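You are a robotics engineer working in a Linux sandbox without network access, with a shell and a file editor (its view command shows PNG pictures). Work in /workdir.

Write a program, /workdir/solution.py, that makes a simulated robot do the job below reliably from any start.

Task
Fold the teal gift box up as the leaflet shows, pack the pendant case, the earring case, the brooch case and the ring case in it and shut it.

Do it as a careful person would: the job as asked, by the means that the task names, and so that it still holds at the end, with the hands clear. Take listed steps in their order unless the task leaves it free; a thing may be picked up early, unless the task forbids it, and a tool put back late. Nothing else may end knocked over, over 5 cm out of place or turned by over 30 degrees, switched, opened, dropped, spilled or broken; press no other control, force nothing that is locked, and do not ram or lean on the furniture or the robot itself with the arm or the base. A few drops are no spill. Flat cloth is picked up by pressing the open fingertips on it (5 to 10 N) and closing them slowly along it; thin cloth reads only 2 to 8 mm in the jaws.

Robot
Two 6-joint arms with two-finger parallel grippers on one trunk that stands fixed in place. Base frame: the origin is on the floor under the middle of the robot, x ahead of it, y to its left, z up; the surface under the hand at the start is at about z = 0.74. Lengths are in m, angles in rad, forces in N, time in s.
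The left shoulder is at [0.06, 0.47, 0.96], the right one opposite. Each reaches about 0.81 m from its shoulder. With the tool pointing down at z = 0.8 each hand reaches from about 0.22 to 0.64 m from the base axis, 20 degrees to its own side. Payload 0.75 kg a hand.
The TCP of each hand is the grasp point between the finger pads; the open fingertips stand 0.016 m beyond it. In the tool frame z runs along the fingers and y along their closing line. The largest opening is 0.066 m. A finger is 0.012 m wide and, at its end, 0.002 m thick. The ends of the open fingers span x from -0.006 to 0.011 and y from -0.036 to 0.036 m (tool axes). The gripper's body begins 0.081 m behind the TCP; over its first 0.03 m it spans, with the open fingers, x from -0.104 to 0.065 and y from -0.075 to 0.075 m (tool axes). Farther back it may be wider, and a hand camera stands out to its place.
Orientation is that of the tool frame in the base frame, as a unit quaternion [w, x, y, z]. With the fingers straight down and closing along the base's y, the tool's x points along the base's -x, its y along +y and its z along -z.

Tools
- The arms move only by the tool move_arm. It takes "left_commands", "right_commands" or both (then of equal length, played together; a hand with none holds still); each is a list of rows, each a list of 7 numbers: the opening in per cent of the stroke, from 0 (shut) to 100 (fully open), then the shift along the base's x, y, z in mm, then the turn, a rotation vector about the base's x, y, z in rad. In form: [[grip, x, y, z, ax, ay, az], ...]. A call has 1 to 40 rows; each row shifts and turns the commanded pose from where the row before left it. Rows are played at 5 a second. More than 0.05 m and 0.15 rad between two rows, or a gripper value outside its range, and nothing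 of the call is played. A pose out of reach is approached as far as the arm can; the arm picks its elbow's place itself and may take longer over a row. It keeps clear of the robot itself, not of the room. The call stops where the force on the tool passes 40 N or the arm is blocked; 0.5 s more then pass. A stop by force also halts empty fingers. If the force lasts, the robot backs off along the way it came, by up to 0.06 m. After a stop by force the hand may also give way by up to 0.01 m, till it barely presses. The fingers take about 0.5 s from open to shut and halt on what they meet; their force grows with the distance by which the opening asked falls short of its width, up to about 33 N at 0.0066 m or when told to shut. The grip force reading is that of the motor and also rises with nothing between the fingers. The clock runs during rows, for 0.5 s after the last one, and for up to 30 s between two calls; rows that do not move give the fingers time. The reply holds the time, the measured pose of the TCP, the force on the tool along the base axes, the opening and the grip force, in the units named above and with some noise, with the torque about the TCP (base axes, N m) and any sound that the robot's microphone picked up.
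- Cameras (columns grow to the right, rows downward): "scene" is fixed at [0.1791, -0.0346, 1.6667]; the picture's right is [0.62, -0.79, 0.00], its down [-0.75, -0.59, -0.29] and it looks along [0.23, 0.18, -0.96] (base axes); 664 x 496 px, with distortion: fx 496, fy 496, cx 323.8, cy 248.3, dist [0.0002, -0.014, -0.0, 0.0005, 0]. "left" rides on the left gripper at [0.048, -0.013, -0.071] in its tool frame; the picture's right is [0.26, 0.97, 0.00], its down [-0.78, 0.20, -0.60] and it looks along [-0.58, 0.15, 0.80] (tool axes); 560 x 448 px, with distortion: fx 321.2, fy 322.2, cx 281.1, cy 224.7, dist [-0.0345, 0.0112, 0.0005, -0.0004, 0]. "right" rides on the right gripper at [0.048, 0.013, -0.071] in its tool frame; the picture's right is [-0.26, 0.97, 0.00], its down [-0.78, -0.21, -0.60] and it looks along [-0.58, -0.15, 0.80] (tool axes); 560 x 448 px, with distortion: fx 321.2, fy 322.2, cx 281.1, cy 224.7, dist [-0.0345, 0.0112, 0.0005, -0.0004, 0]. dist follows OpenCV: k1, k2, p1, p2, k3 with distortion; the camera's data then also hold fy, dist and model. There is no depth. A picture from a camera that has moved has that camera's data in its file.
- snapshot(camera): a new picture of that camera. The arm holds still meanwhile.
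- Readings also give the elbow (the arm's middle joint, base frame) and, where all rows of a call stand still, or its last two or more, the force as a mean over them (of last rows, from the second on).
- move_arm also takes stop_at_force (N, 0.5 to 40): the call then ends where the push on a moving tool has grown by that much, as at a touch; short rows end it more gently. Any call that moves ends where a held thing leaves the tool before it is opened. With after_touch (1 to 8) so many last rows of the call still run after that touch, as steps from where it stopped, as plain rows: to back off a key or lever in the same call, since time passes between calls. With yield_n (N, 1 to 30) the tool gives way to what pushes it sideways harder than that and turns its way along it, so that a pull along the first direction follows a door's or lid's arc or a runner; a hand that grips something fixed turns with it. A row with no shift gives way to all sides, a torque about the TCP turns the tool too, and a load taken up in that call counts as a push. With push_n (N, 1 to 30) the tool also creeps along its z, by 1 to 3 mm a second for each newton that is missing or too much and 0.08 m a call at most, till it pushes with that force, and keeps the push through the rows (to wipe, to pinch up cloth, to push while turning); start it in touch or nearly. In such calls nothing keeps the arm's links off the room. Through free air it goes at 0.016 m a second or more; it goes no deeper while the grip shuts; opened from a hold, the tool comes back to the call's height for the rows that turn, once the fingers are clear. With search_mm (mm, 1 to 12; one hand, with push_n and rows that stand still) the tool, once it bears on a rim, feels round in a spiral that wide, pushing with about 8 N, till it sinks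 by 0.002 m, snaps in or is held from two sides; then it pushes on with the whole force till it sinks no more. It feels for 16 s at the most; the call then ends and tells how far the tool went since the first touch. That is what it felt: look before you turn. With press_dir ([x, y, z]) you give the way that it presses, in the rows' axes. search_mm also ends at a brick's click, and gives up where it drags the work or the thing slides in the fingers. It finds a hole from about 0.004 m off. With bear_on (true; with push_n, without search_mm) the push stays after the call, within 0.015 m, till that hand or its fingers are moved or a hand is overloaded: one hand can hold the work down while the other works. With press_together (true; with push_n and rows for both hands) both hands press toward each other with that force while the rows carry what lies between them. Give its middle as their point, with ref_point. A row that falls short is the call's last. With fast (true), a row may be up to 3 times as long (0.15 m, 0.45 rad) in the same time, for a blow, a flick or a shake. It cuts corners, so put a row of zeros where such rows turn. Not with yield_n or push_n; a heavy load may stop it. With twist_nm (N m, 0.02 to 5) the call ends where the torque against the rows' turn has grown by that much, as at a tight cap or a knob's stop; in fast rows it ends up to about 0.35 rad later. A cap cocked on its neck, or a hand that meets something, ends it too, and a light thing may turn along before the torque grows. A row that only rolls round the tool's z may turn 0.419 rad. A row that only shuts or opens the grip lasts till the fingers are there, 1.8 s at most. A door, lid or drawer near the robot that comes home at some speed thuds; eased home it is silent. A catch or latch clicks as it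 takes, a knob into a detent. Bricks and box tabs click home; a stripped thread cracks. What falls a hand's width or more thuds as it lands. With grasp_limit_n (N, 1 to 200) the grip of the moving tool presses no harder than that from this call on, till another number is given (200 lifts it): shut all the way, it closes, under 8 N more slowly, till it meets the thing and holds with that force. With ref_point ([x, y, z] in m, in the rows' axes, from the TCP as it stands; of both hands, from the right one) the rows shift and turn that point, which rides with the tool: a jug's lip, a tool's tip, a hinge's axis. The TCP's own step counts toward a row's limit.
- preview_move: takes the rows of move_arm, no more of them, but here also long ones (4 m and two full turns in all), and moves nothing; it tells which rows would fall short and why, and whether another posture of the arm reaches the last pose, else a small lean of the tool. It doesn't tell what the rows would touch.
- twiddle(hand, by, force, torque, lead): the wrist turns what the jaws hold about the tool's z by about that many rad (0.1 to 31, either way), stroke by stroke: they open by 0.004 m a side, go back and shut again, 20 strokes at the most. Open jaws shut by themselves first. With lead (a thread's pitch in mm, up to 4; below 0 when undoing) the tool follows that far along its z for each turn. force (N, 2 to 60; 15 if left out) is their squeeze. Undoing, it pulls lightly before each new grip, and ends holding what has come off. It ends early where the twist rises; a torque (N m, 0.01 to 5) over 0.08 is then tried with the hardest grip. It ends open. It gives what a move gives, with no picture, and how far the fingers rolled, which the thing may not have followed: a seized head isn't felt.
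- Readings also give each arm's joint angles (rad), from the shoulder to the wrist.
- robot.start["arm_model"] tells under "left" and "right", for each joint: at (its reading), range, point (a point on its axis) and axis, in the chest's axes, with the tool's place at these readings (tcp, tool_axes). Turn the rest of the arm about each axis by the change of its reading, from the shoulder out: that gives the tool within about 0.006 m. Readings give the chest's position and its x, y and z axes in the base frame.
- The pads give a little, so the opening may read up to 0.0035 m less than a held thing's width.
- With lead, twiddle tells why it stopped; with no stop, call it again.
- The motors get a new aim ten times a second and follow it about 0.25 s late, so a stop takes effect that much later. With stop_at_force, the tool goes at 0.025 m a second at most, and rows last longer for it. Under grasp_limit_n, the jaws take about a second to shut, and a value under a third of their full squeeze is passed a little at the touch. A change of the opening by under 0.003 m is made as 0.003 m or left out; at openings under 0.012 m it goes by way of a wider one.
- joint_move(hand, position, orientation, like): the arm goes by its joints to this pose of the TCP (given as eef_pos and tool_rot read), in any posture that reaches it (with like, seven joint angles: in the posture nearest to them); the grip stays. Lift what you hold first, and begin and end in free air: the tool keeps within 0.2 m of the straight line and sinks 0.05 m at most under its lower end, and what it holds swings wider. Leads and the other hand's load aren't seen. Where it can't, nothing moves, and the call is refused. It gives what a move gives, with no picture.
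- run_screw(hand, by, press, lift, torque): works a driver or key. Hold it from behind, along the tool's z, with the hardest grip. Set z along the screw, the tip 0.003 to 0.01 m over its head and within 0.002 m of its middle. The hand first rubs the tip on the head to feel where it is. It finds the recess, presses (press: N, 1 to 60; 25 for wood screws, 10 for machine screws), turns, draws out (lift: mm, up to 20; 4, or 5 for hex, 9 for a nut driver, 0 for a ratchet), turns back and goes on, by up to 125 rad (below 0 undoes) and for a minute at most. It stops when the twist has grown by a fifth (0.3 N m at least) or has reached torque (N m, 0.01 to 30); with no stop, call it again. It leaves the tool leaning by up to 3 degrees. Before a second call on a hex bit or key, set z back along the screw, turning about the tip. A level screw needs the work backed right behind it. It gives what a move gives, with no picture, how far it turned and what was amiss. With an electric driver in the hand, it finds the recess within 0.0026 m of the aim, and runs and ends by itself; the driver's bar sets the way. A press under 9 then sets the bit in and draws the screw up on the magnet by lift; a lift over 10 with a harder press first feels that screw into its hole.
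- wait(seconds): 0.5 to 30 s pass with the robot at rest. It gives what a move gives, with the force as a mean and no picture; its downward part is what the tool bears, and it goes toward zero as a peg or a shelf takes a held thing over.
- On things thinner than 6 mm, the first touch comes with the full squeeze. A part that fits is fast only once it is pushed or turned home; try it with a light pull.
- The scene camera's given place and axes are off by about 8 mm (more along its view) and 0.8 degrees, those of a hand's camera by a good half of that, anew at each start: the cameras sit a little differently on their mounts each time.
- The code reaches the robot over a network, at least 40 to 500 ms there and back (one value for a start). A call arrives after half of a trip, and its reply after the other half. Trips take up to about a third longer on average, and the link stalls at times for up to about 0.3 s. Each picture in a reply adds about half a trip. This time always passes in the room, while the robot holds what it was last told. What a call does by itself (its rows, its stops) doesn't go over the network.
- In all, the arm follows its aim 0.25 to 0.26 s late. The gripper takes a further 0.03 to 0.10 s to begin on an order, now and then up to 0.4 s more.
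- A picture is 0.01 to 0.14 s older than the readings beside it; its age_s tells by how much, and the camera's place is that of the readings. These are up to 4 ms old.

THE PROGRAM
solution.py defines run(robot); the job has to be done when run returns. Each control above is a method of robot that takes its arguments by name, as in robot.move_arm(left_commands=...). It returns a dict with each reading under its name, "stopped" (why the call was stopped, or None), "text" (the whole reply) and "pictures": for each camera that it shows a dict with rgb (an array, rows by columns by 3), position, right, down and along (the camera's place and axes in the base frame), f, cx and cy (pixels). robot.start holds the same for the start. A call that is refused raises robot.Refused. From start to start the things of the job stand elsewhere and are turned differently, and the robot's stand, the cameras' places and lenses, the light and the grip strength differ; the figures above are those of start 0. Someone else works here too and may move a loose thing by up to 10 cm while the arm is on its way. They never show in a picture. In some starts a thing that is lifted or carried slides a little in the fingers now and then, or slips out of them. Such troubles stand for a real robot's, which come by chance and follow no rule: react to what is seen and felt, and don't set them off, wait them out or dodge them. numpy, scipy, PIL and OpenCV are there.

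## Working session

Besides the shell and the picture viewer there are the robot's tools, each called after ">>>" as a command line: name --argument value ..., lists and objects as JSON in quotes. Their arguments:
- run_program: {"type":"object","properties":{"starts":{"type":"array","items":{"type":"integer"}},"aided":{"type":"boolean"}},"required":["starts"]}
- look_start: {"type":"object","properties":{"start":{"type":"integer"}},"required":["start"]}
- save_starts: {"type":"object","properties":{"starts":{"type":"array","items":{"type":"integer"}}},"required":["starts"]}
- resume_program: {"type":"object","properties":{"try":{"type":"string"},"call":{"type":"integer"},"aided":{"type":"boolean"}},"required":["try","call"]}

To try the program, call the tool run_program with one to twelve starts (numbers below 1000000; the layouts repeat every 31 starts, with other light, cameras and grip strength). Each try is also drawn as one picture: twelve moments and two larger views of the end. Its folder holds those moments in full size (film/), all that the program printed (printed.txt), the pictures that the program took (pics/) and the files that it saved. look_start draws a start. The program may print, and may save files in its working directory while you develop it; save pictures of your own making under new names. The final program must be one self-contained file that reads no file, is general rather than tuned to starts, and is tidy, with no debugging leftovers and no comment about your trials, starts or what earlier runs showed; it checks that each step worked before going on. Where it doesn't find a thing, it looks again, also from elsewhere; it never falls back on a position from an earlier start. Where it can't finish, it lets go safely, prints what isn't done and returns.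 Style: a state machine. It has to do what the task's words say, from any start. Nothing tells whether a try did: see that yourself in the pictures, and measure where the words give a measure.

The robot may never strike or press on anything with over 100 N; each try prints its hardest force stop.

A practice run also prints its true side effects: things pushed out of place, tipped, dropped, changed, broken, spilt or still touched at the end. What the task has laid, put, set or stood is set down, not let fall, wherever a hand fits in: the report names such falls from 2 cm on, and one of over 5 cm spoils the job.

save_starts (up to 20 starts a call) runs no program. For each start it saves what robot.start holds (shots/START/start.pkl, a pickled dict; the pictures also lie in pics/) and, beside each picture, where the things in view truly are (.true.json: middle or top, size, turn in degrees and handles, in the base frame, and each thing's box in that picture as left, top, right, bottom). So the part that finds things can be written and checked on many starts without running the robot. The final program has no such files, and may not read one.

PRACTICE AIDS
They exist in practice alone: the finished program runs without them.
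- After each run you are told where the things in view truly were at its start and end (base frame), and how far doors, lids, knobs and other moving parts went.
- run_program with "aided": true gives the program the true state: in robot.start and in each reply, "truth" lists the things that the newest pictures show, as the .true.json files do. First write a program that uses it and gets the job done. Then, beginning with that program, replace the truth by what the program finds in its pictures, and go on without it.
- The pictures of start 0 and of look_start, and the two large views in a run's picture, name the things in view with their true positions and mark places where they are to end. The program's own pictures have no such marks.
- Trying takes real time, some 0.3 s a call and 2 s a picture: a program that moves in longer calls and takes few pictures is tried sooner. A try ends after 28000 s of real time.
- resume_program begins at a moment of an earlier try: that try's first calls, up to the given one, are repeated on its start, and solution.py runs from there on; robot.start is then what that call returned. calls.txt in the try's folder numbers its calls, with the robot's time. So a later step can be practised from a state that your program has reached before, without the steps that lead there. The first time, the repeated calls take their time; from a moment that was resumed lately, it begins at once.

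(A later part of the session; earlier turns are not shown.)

View /tmp/m.png

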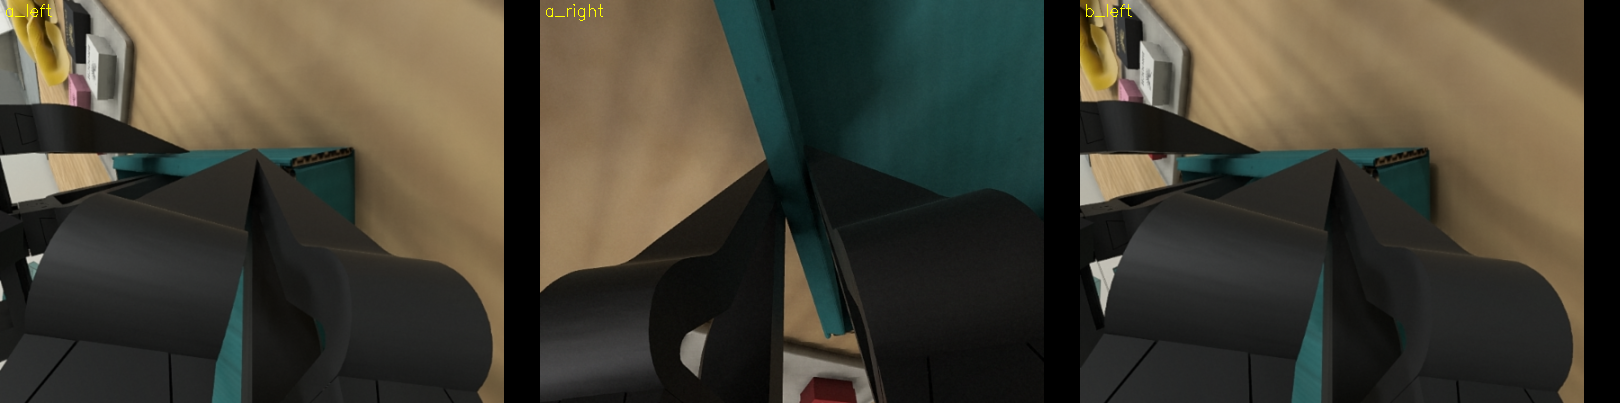

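```bash
cd /workdir && wc -l src/*.py dev.py && cat src/a_geom.py
```

```text
   342 src/a_geom.py
   422 src/b_vision.py
   260 src/c_motion.py
   283 src/d_plan.py
   239 src/e_strokes.py
   228 src/f_acts.py
   359 src/g_steps.py
   135 src/h_job.py
   119 dev.py
  2387 total
import re
from collections import Counter, namedtuple
from functools import partial
from itertools import combinations, product

import cv2
import numpy as np
from scipy.ndimage import binary_dilation, map_coordinates
from scipy.spatial import ConvexHull, cKDTree
from scipy.spatial.distance import cdist
from scipy.spatial.transform import Rotation

MM = 0.001
DEG = np.pi / 180
TABLE_Z = 0.74
EX, EY, EZ = np.eye(3)
DOWN = np.diag([-1.0, 1.0, -1.0])          # fingers straight down, closing along y


# ---------------------------------------------------------------- rigid frames

def unit(v):
    v = np.asarray(v, float)
    return v / np.linalg.norm(v, axis=-1, keepdims=True)


def radial(angle):
    return np.array([np.cos(angle), np.sin(angle), 0.0])


def turn(rotvec):
    return cv2.Rodrigues(np.asarray(rotvec, float))[0]


def rotvec_of(rot):
    return Rotation.from_matrix(rot).as_rotvec()


def frame(rot=None, pos=(0, 0, 0)):
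    out = np.eye(4)
    if rot is not None:
        out[:3, :3] = rot
    out[:3, 3] = pos
    return out


def inverse(pose):
    return frame(pose[:3, :3].T, -pose[:3, :3].T @ pose[:3, 3])


def carry(pose, points):
    return np.asarray(points, float) @ pose[:3, :3].T + pose[:3, 3]


def placed(place):
    """The frame of a thing on the table at (x, y, yaw), or of each of many."""
    place = np.asarray(place, float)
    out = np.zeros(place.shape[:-1] + (4, 4)) + frame(pos=(0, 0, TABLE_Z))
    out[..., :2, 3] = place[..., :2]
    out[..., 0, 0] = out[..., 1, 1] = np.cos(place[..., 2])
    out[..., 1, 0], out[..., 0, 1] = np.sin(place[..., 2]), -np.sin(place[..., 2])
    return out


def place_of(pose):
    return np.array([*pose[:2, 3], np.arctan2(pose[1, 0], pose[0, 0])])


def spread_over(frames, points):
    """Points of one frame, for each of many places of that frame."""
    return points @ np.swapaxes(frames[:, :3, :3], 1, 2) + frames[:, None, :3, 3]


def swing(point, rotvec):
    """The motion that turns about an axis through a point."""
    rot = turn(rotvec)
    return frame(rot, point - rot @ point)


def shifted(pose, shift):
    return frame(pose[:3, :3], pose[:3, 3] + shift)


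def between(a, b, share):
    rot = turn(share * rotvec_of(b[:3, :3] @ a[:3, :3].T)) @ a[:3, :3]
    return frame(rot, a[:3, 3] + share * (b[:3, 3] - a[:3, 3]))


def gap(a, b):
    """Distance and angle from one pose to another."""
    return np.linalg.norm(b[:3, 3] - a[:3, 3]), np.linalg.norm(rotvec_of(b[:3, :3] @ a[:3, :3].T))


def wrap(angle):
    return (angle + np.pi) % (2 * np.pi) - np.pi


# ---------------------------------------------------------------- the arms

class Chain:
    """Kinematics of one arm, with the small errors that set it apart from its readings.

    The errors are: six joint offsets, a shift of the shoulder, two link lengths and two sags.
    """

    ERRORS = np.array([0.03] * 6 + [0.003] * 3 + [0.001] * 2 + [0.0005] * 2)
    UPPER = np.array([0.05955, 0.0, 0.3])
    FORE, HAND, REACH = 0.3, 0.1998, 0.597
    EASY = np.array([-3.054, -1.815, 0.4, -3.054, 0.15, -3.054])
    HIGH = np.array([3.054, 1.221, 3.106, 3.054, 2.199, 3.054])

    def __init__(self, side):
        self.sign = -1 if side == "left" else 1
        self.shoulder = np.array([0.06, -0.47 * self.sign, 0.96])

    def links(self, q, errors=None):
        """The tool's pose, the joints' axes and a point on each of them."""
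        shoulder, upper, fore, s = self.shoulder, self.UPPER, self.FORE, self.sign
        if errors is not None:
            q = q + errors[:6]
            q[1:3] += errors[11:13] * self.weight_torques(q)
            shoulder, upper, fore = shoulder + errors[6:9], upper + errors[9] * EZ, fore + errors[10]
        waist = turn(s * q[0] * EZ)
        elbow = shoulder + waist @ turn(q[1] * EY) @ upper
        arm = waist @ turn((q[1] + q[2]) * EY)
        wrist = elbow + fore * arm[:, 2]
        rolled = arm @ turn(s * q[3] * EZ)
        tool = rolled @ turn(q[4] * EY) @ turn(s * q[5] * EZ)
        axes = np.array([s * EZ, waist[:, 1], waist[:, 1], s * arm[:, 2], rolled[:, 1], s * tool[:, 2]])
        points = np.array([shoulder, shoulder, elbow, wrist, wrist, wrist])
        return frame(tool, wrist + self.HAND * tool[:, 2]), axes, points

    def pose(self, q, errors=None):
        return self.links(q, errors)[0]

    def weight_torques(self, q):
        """Roughly what the arm's own weight puts on shoulder and elbow, in N m."""
        upper = 0.05955 * np.cos(q[1]) + 0.3 * np.sin(q[1])
        slope = q[1] + q[2]
        hand = np.sin(slope) * np.cos(q[4]) + np.cos(slope) * np.sin(q[4]) * np.cos(q[3])
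        elbow = 3.6 * np.sin(slope) + 0.58 * hand
        return np.array([21.2 * upper + elbow, elbow])

    def joints(self, pose, errors=None):
        """The joint readings at which the tool has this pose (or each of many); NaN where it is out of reach."""
        q, aim = self._solve(pose), pose
        for _ in range(3 if errors is not None else 0):
            if np.isfinite(q).all():
                aim = aim @ inverse(self.pose(q, errors)) @ pose
                q = self._solve(aim)
        return q

    def _solve(self, pose):
        x, y, z = np.moveaxis(pose[..., :3, 3] - self.HAND * pose[..., :3, 2] - self.shoulder, -1, 0)
        upper, crank = np.linalg.norm(self.UPPER), np.arctan2(self.UPPER[0], self.UPPER[2])
        cos_bend = (x * x + y * y + z * z - upper ** 2 - self.FORE ** 2) / (2 * upper * self.FORE)
        bend, heading = np.arccos(np.where(abs(cos_bend) <= 1, cos_bend, np.nan)), np.arctan2(y, x)
        lean = np.arctan2(np.hypot(x, y), z) - np.arctan2(self.FORE * np.sin(bend), upper + self.FORE * cos_bend)
        cos, sin = (f(np.stack([heading, lean + bend]))[..., None] for f in (np.cos, np.sin))
        out = cos[0] * pose[..., 0, :3] + sin[0] * pose[..., 1, :3]
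        across = cos[0] * pose[..., 1, :3] - sin[0] * pose[..., 0, :3]
        under, along = cos[1] * out - sin[1] * pose[..., 2, :3], sin[1] * out + cos[1] * pose[..., 2, :3]
        s = self.sign
        return np.stack([s * heading, lean - crank, bend + crank, s * np.arctan2(across[..., 2], under[..., 2]),
                         np.arccos(np.clip(along[..., 2], -1, 1)), s * np.arctan2(along[..., 1], -along[..., 0])], -1)

    def room(self, q):
        """How far a posture (or each of many) is from the joint limits, a stretched elbow and a straight wrist."""
        return np.nan_to_num(np.minimum(q - self.EASY, self.HIGH - q).min(axis=-1), nan=-1.0)


STROKE = 0.066
TIP = np.array([4.0, 0.0, 16.0]) * MM      # the middle of the shut fingertips in the tool frame


def finger_hull(side, opening):
    """Corners of one finger in the tool frame; side is +1 or -1 along the closing line."""
    rings = [(16, -1, 9, 0, 2), (-36, -22, 21, 5, 23), (-58, -29, 32, 7, 26), (-75, -22, 24, 7, 26)]
    return np.array([(x * MM, side * (opening / 2 + y * MM), z * MM)
                     for z, x0, x1, y0, y1 in rings for x in (x0, x1) for y in (y0, y1)])


def block(x0, x1, y0, y1, z0, z1):
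    return np.array([(x, y, z) for x in (x0, x1) for y in (y0, y1) for z in (z0, z1)]) * MM


PALM = [block(-35, 32, -76, 76, -110, -74), block(-32, 32, -30, 30, -200, -110),
        block(-106, -30, -24, 24, -135, -80), block(30, 66, -26, 26, -100, -62)]
PLATFORM = block(-100, 182, -600, 600, 700, 824)


# ---------------------------------------------------------------- the box
# Box frame: origin under the middle of the floor, x to the right side, y to the lid, z up.

CARD = 3.0 * MM


class Panel:
    """A flat piece of the blank: its hinge and its convex parts, as they lie before folding.

    A part is a list of corners in mm, anticlockwise. A third entry marks an edge that is not a cut.
    """

    def __init__(self, parent, pivot, axis, *parts, holes=()):
        self.parent = parent
        self.pivot = np.array([pivot[0] * MM, pivot[1] * MM, CARD / 2])
        self.axis = np.array([axis[0], axis[1], 0.0])
        self.parts, self.holes = parts, holes


def mirrored(part):
    marks = [corner[2:] for corner in part]
    return [(-part[i][0], part[i][1], *marks[i - 1]) for i in reversed(range(len(part)))]


def blank_panels():
    slot = [(29, -62.2), (65.6, -62.2), (65.6, -57.5), (29, -57.5)]
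    tab = [(32, -155.8), (63, -155.8), (64.5, -152.9, 1), (30.5, -152.9)]
    panels = {
        "floor": Panel(None, (0, 0), (0, 0), [(-86.4, -66.6, 1), (86.4, -66.6, 1), (86.4, 66.6, 1), (-86.4, 66.6, 1)],
                       holes=(slot, mirrored(slot))),
        "front": Panel("floor", (0, -66.6), (-1, 0),
                       [(-86.8, -106.7, 1), (86.8, -106.7), (86.8, -66.6, 1), (-86.8, -66.6)]),
        "top": Panel("front", (0, -106.7), (-1, 0),
                     [(-85, -113.5, 1), (85, -113.5), (85, -106.7, 1), (-85, -106.7)]),
        "inner": Panel("top", (0, -113.5), (-1, 0),
                       [(-80.6, -152.9), (80.6, -152.9), (83.7, -113.5, 1), (-83.7, -113.5)], tab, mirrored(tab)),
        "back": Panel("floor", (0, 66.6), (1, 0), [(-86.6, 66.6, 1), (86.6, 66.6), (86.6, 106.8, 1), (-86.6, 106.8)]),
        "lid": Panel("back", (0, 106.8), (1, 0),
                     [(-81.8, 106.8, 1), (81.8, 106.8, 1), (81.8, 230.1, 1), (-81.8, 230.1, 1)]),
        "flap": Panel("lid", (0, 230.1), (1, 0), [(-77.3, 230.1, 1), (77.3, 230.1), (65.9, 261.6), (-65.9, 261.6)]),
    }
    side = [(86.4, -66), (126.5, -66), (126.5, 63.2), (86.4, 63.2, 1)]
    front_ear = [(89.5, -116.6), (114.4, -116.6), (124.5, -96.6), (124.5, -63.2, 1), (89.5, -63.2)]
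    back_ear = [(89.5, 63.2, 1), (124.5, 63.2), (124.5, 89.8), (114.6, 109.5), (89.5, 109.5)]
    wing = [(81.8, 111), (88, 112.3), (95, 116.5), (102, 124.5), (108.3, 135), (114, 147), (114, 210.6),
            (81.8, 223.2, 1)]
    for name, s, copy in (("right", 1, list), ("left", -1, mirrored)):
        panels[name + " side"] = Panel("floor", (s * 86.4, 0), (0, -s), copy(side))
        panels[name + " front ear"] = Panel(name + " side", (0, -63.2), (-1, 0), copy(front_ear))
        panels[name + " back ear"] = Panel(name + " side", (0, 63.2), (1, 0), copy(back_ear))
        panels[name + " wing"] = Panel("lid", (s * 81.8, 179), (0, -s), copy(wing))
    return panels


PANELS = blank_panels()
CREASES = [name for name in PANELS if name != "floor"]


def panel_frames(floor, angles):
    """For each panel, the motion from the flat blank to where it is now."""
    frames = {"floor": floor}
    for name in CREASES:
        panel = PANELS[name]
        frames[name] = frames[panel.parent] @ swing(panel.pivot, panel.axis * angles.get(name, 0.0))
    return frames


def hinged_on(name):
    """The creases between the floor and this panel."""
    return [] if name == "floor" else hinged_on(PANELS[name].parent) + [name]


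def borne_by(creases):
    """The panels that move with any of these creases."""
    return [name for name in CREASES if set(creases) & set(hinged_on(name))]


def with_top(angles):
    """These angles and that of the wall top, which is too narrow to see and goes with the inner wall's."""
    if "inner" not in angles:
        return angles
    return {**angles, "top": np.interp(angles["inner"] / DEG, (0, 30, 65, 98), (0, 15, 20, 81)) * DEG}


class Solid:
    """A convex slab of the blank as half-spaces, with points along its edges."""

    def __init__(self, panel, part, hole=False):
        self.panel = panel
        self.corners = np.array([corner[:2] for corner in part]) * MM
        ahead = np.roll(self.corners, -1, axis=0) - self.corners
        out = unit(np.c_[ahead[:, 1], -ahead[:, 0], np.zeros(len(part))])
        self.normals = np.r_[[EZ, -EZ], out]
        self.offsets = np.r_[CARD + hole * 1e-4, 0.0, (out[:, :2] * self.corners).sum(axis=1)]
        self.teal = np.array([not hole] * 2 + [len(corner) > 2 for corner in part])
        self.vertices = np.array([(*corner, z) for z in (0, CARD) for corner in self.corners])
        points, tangents = [], []
        for start, step in zip(self.corners, ahead):
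            length = np.linalg.norm(step)
            count = int((length - 3 * MM) / (4 * MM))
            for share in 0.5 + (np.arange(count) - (count - 1) / 2) * 4 * MM / length:
                for z in (CARD,) if hole else (0.0, CARD):
                    points.append((*(start + share * step), z))
                    tangents.append((*(step / length), 0.0))
        self.points, self.tangents = np.reshape(points, (-1, 3)), np.reshape(tangents, (-1, 3))
        spans = zip(self.corners.min(axis=0), self.corners.max(axis=0))
        grid = np.array([(*spot, 0) for spot in product(*(np.arange(low, high, 9 * MM)[1:] for low, high in spans))])
        grid = grid.reshape(-1, 3)
        within = grid[(grid @ self.normals.T <= self.offsets).all(axis=1)]
        self.cloud = np.r_[within, self.points[::4], self.vertices[:len(part)]] + CARD / 2 * EZ


SOLIDS = ([Solid(name, part) for name, panel in PANELS.items() for part in panel.parts]
          + [Solid("floor", part, hole=True) for part in PANELS["floor"].holes])
OUTLINE_ENDS = np.cumsum([len(solid.corners) for solid in SOLIDS])[:-1]


def cast(frames, origin, rays, solids=SOLIDS):
    """For each ray: the depth of the first hit on the blank, and whether that spot is teal."""
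    depth, teal = np.full(len(rays), np.inf), np.zeros(len(rays), bool)
    for solid in solids:
        pose = frames[solid.panel]
        normals = solid.normals @ pose[:3, :3].T
        slope = rays @ normals.T
        reach = (solid.offsets + normals @ (pose[:3, 3] - origin)) / np.where(abs(slope) < 1e-9, 1e-9, slope)
        entry = np.where(slope <= -1e-9, reach, -np.inf)
        first = entry.max(axis=1)
        hit = (first < np.where(slope > -1e-9, reach, np.inf).min(axis=1)) & (first > 0) & (first < depth)
        depth[hit], teal[hit] = first[hit], solid.teal[entry[hit].argmax(axis=1)]
    return depth, teal


# ---------------------------------------------------------------- the cases
# A case's frame: origin under its middle, x along its length.

CASES = {"pendant case": np.array([27, 20]) * MM, "earring case": np.array([23, 18]) * MM,
         "brooch case": np.array([25, 18]) * MM, "ring case": np.array([18, 18]) * MM}       # half sizes
CASE_FOOT, CASE_TOP = 3.5 * MM, 20.5 * MM  # over the table, on the tray as on the floor of the box
INSIDE = np.array([75, 50]) * MM           # half the space that the shut lid's wings and flap leave free
INSIDE_MIDDLE = np.array([0, 1.6]) * MM


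def case_points(name, pose):
    """Points all over the top and the foot of a case that has this frame."""
    shares = np.linspace(-1, 1, 9)
    return carry(pose, [(*(CASES[name] * (x, y)), z) for x, y, z in product(shares, shares, (CASE_FOOT, CASE_TOP))])


def lies_inside(name, pose):
    """Whether a case with this frame in the box frame is within the box's free space."""
    return (abs(case_points(name, pose)[:, :2] - INSIDE_MIDDLE) < INSIDE).all()
```

```bash
cd /workdir && cat src/c_motion.py
```

```text
# ---------------------------------------------------------------- moving and looking

class Trouble(Exception):
    """Something went wrong that the current step cannot put right."""


def tool_pose(point, along, across, at=TIP):
    """The pose that puts the tool's point `at` here, fingers along one direction and closing along another."""
    z = unit(along)
    y = unit(np.asarray(across, float) - z * (z @ across))
    rot = np.c_[np.cross(y, z), y, z]
    return frame(rot, np.asarray(point, float) - rot @ at)


def lean_and_spin(pose):
    """An orientation as a spin about the vertical from DOWN, and then a lean (a rotation vector)."""
    axis = np.cross(-EZ, pose[:3, 2])
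    lean = axis / max(np.linalg.norm(axis), 1e-9) * np.arccos(np.clip(-pose[2, 2], -1, 1))
    spun = turn(-lean) @ pose[:3, :3] @ DOWN
    return lean, np.arctan2(spun[1, 0], spun[0, 0])


NO_PUSH = np.zeros(3)
Key = namedtuple("Key", "pose opening push angles", defaults=(NO_PUSH, None))


class Hand:
    """One arm: its readings, and the lead its command needs to overcome the joints' sag and friction."""

    PLAY = np.array([2.5, 10.0, 7.0, 3.0, 5.0, 4.0]) * 1e-3
    STIFFNESS = np.array([175.0, 320.0, 480.0, 80.0, 200.0, 50.0])

    def __init__(self, side, chain):
        self.side, self.chain = side, chain
        self.q = self.goal = self.command = self.force = None
        self.width = self.opening = STROKE
        self.heading, self.push = np.zeros(6), NO_PUSH
        self.trims = np.zeros((2, 6))

    def read(self, reply):
        w, x, y, z = reply[self.side + "_tool_rot"]
        q = self.chain.joints(frame(Rotation.from_quat([x, y, z, w]).as_matrix(), reply[self.side + "_eef_pos"]))
        rounded = np.delete(reply[self.side + "_joint angles"], 2)
        self.q = q if abs(q - rounded).max() < 0.01 else rounded
        self.width, self.force = reply[self.side + "_gripper_width"], np.array(reply[self.side + "_ft_force"])

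    def lead(self):
        tool, axes, points = self.chain.links(self.goal)
        torques = np.cross(axes, carry(tool, TIP) - points) @ self.push
        weight = self.chain.weight_torques(self.goal)[0]
        sag = np.array([0, -3e-3 - 2.8e-3 * weight, -5.5e-3, 0, 0, 0])
        heading = self.heading.copy()
        heading[1] = min(1, heading[1] + max(0, -self.push[2] / 6))      # bearing down, the shoulder never eases off
        trim = self.trims[0] + (heading + 1) / 2 * (self.trims[1] - self.trims[0])
        friction = self.PLAY + (0, 1.3e-3 * weight, 0, 0, 0, 0)
        return sag + heading * friction + trim + torques / self.STIFFNESS

    def row(self, goal, opening, push=NO_PUSH):
        """The row of move_arm that takes the joints to this goal, the fingertips pushing with this force."""
        self.heading = np.clip(self.heading + (goal - self.goal) / 0.002, -1, 1)
        self.goal, self.opening, self.push, before = goal, opening, push, self.command
        self.command = self.chain.pose(goal + self.lead())
        return np.r_[np.clip(100 * opening / STROKE, 0, 100), (self.command - before)[:3, 3] / MM,
                     rotvec_of(self.command[:3, :3] @ before[:3, :3].T)]

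    def learn(self):
        """After a free move: put the miss of each joint down to its friction, and head for the goal."""
        miss = self.goal - self.q
        for way, trim in zip((-1, 1), self.trims):
            trim += np.where(self.heading * way > 0.9, np.clip(miss, -0.012, 0.012), 0)
        self.trims = np.clip(self.trims, -0.025, 0.025)
        self.heading = np.where(abs(miss) > 0.0008, np.sign(miss), self.heading)


class Rig:
    """Both arms and the cameras. Poses here are true ones, as far as the belief knows the arms' errors."""

    ROW_SHIFT, ROW_TURN = 0.025, 0.095

    def __init__(self, robot):
        self.robot, self.belief, self.room = robot, Belief(), Room()
        self.hands = {side: Hand(side, chain) for side, chain in self.belief.chains.items()}
        self.sounds, self.holder = "", None    # what was heard, and which hand bears on the box
        self.read(robot.start)

    def read(self, reply):
        self.sounds += str(reply.get("heard") or "")
        for hand in self.hands.values():
            hand.read(reply)

    def pose(self, side):
        return self.belief.tool(side, self.hands[side].q)

    def aim(self, side):
        return self.belief.tool(side, self.hands[side].goal)

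    def solve(self, side, pose):
        return self.hands[side].chain.joints(pose, self.belief[side])

    def anchor(self, side):
        """Make the arm's command known, by sending it to where it is."""
        hand = self.hands[side]
        hand.goal, hand.heading, hand.push = hand.q, np.zeros(6), NO_PUSH
        hand.command = hand.chain.pose(hand.goal + hand.lead())
        x, y, z, w = Rotation.from_matrix(hand.command[:3, :3]).as_quat().tolist()
        self.read(self.robot.joint_move(hand=side, position=hand.command[:3, 3].tolist(), orientation=[w, x, y, z],
                                        like=np.insert(hand.q, 2, 0).tolist()))

    def play(self, tracks, **options):
        """Play lists of (joints, opening, push), one entry a row. Returns why it was stopped, if it was."""
        tracks = {side: track for side, track in tracks.items() if track}
        length = max(map(len, tracks.values()), default=0)
        if not length:
            return None
        rows = np.reshape([[self.hands[side].row(*track[min(i, len(track) - 1)]) for side, track in tracks.items()]
                           for i in range(length)], (length, len(tracks), 7))
        shifts, turns = (np.linalg.norm(part, axis=2).max(axis=1) for part in (rows[..., 1:4], rows[..., 4:]))
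        parts = np.maximum(shifts // 48, turns // 0.145).astype(int) + 1
        rows[..., 1:] /= parts[:, None, None]
        rows = np.repeat(rows, parts, axis=0)
        for first in range(0, len(rows), 40):
            reply = self.robot.move_arm(**{side + "_commands": rows[first:first + 40, i].tolist()
                                           for i, side in enumerate(tracks)}, **options)
            self.read(reply)
            if reply["stopped"] or "out of reach" in reply["text"]:
                for side in tracks:
                    self.anchor(side)
                left = re.search(r"row (\d+) \((\w+) hand\): the held thing left", reply["stopped"] or "")
                if left and left[2] in tracks and tracks[left[2]][-1][1] > 0:        # open fingers only brushed it
                    done = np.searchsorted(np.cumsum(parts), first + int(left[1]), side="right")
                    return self.play({side: track[min(done, len(track) - 1):] for side, track in tracks.items()}, **options)
                return reply["stopped"] or "out of reach"
        return None

    def track(self, side, waypoints, speed=0.12, start=None):
        """Rows along straight lines through poses or keys."""
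        hand, step, rows = self.hands[side], min(0.2 * speed, self.ROW_SHIFT), []
        last = start or Key(self.aim(side), hand.opening, hand.push)
        for waypoint in waypoints:
            key = waypoint if isinstance(waypoint, Key) else Key(waypoint, last.opening)
            distance, angle = gap(last.pose, key.pose)
            count = int(np.ceil(max(distance / step, angle / min(8 * step, self.ROW_TURN), key.opening != last.opening,
                                    np.linalg.norm(key.push - last.push) / 3) - 1e-3))
            for share in np.arange(1, count + 1) / max(count, 1):
                q = self.solve(side, between(last.pose, key.pose, share))
                if hand.chain.room(q) < -0.1:
                    raise Trouble(f"the {side} hand cannot reach {key.pose[:3, 3].round(3)}")
                rows.append((q, last.opening + share * (key.opening - last.opening),
                             last.push + share * (key.push - last.push)))
            last = key
        return rows

    def move_both(self, waypoints, speed):
        """Take each hand through its waypoints, so that they start and arrive together."""
        tracks = {side: self.track(side, points, speed) for side, points in waypoints.items()}
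        length = max(1, *map(len, tracks.values()))
        for side, track in tracks.items():
            hand = self.hands[side]
            rows = np.array([np.r_[row] for row in [(hand.goal, hand.opening, hand.push)] + track])
            at = np.linspace(0, len(track), length + 1)[1:]
            rows = np.array([np.interp(at, np.arange(len(rows)), column) for column in rows.T]).T
            tracks[side] = [(row[:6], row[6], row[7:]) for row in rows]
        return self.play(tracks)

    def move(self, side, *waypoints, speed=0.12, **options):
        return self.play({side: self.track(side, waypoints, speed)}, **options)

    def glide(self, side, start, end):
        """Joints along a straight line between two poses, the hand spinning the way that its wrist allows."""
        (lean_a, spin_a), (lean_b, spin_b) = lean_and_spin(start), lean_and_spin(end)
        for spin in sorted(wrap(spin_b - spin_a) + np.array([0, -2, 2]) * np.pi, key=abs):
            angle = np.hypot(spin, np.linalg.norm(lean_b - lean_a))
            count = int(max(gap(start, end)[0] / self.ROW_SHIFT, angle / self.ROW_TURN)) + 1
            path = [self.solve(side, frame(turn(lean_a + share * (lean_b - lean_a)) @ turn((spin_a + share * spin) * EZ)
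                                           @ DOWN, start[:3, 3] + share * (end - start)[:3, 3]))
                    for share in np.linspace(0, 1, count + 1)]
            if min(map(self.hands[side].chain.room, path)) > -0.1 and abs(np.diff(path, axis=0)).max() < 0.6:
                return path[1:]
        return None

    def within_reach(self, side, pose):
        """The pose, drawn toward the shoulder if the arm would be stretched for it."""
        chain = self.hands[side].chain
        out = pose[:3, 3] - chain.HAND * pose[:3, 2] - chain.shoulder
        share = np.sqrt(max(chain.REACH ** 2 - out[2] ** 2, 0.01)) / np.hypot(*out[:2])
        return shifted(pose, min(share - 1, 0) * out * (1, 1, 0))

    def back_off(self, side, distance, opening=None):
        """Take any push off the fingers and draw them back along their own line."""
        pose, opening = self.aim(side), self.hands[side].opening if opening is None else opening
        self.move(side, Key(pose, opening), self.within_reach(side, shifted(pose, -distance * pose[:3, 2])))

    def crossing(self, side, start, end, margin):
        """Two poses over these, so high that the hand passes over all that lies between them."""
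        way = np.linspace(start[:3, 3], end[:3, 3], 20)
        card = carry(self.belief.box(), card_points(self.belief.angles()))
        top = max(card[cdist(card[:, :2], way[:, :2]).min(axis=1) < 0.1, 2].max(initial=0),
                  TABLE_Z + max(0.042, self.room.at(self.room.heights, way).max()))
        droop = max(pose[2, 3] - hand_corners(pose, STROKE)[:, 2].min() for pose in (start, end))
        return [self.within_reach(side, shifted(pose, max(0, top + droop + margin - pose[2, 3]) * EZ))
                for pose in (start, end)]

    def route(self, side, pose, opening=None, margin=0.025):
        """Rows that rise, cross over, keeping away from the other hand, and come down to a pose."""
        hand, other = self.hands[side], self.hands[OTHER[side]]
        opening = hand.opening if opening is None else opening
        start, end = self.crossing(side, self.aim(side), pose, margin)
        middle, balls = between(start, end, 0.5), hand_balls(self.aim(other.side), other.opening)
        away = unit((hand_balls(middle, 0)[:, :3] - balls[:, :3]).mean(axis=0) * (1, 1, 0)) + 0.4 * EZ
        easy = hand.chain.pose(np.array([hand.goal[0], 0.2, 1.5, 0, np.pi - 1.7, 0]))
        ways = [[]] + [[self.within_reach(side, shifted(p, out * away)) for p in (start, end)] for out in (0.05, 0.1)]
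        found = []
        for stops in ways + [[easy]]:
            legs = [self.glide(side, a, b) for a, b in zip([start] + stops, stops + [end])]
            if None not in legs:
                path = sum(legs, [])
                found.append((min(balls_apart(hand_balls(self.belief.tool(side, q), opening), balls) for q in path), path))
                if found[-1][0] > 0.005:
                    break
        if not found:
            raise Trouble(f"the {side} hand finds no way to {pose[:3, 3].round(3)}")
        return (self.track(side, [start]) + [(q, opening) for q in max(found, key=lambda way: way[0])[1]]
                + self.track(side, [pose], start=Key(end, opening)))

    def travel(self, side, pose, opening=None, **way):
        stopped = self.play({side: self.route(side, pose, opening, **way)})
        if stopped:
            raise Trouble(f"the {side} arm was stopped on its way: {stopped}")

    def settle(self, side, tolerance=0.7 * MM, tries=3):
        """In free air: correct what friction has left between the tool and its aim."""
        hand = self.hands[side]
        for _ in range(tries):
            if gap(self.pose(side), self.aim(side))[0] < tolerance or np.linalg.norm(hand.force) > 12:
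                break
            hand.learn()
            self.play({side: [(hand.goal, hand.opening)]})

    def bear(self, side, force):
        """Of a hand that pushes down: push harder until the force reads as much."""
        hand = self.hands[side]
        for _ in range(2):
            if hand.force[2] < force - 3:
                self.move(side, Key(self.aim(side), hand.opening, hand.push - min(force - hand.force[2], 8) * EZ))

    def grip(self, side, opening, **options):
        """Move the fingers alone. Returns the width they come to."""
        hand = self.hands[side]
        self.play({side: [(hand.goal, opening, hand.push)]}, **options)
        return hand.width

    def wait(self, seconds):
        self.read(self.robot.wait(seconds=seconds))

    def picture(self, camera, reply=None):
        reply = reply or self.robot.snapshot(camera=camera)
        return Picture(camera, reply["pictures"][camera], {side: hand.q for side, hand in self.hands.items()},
                       {side: hand.width for side, hand in self.hands.items()})
```

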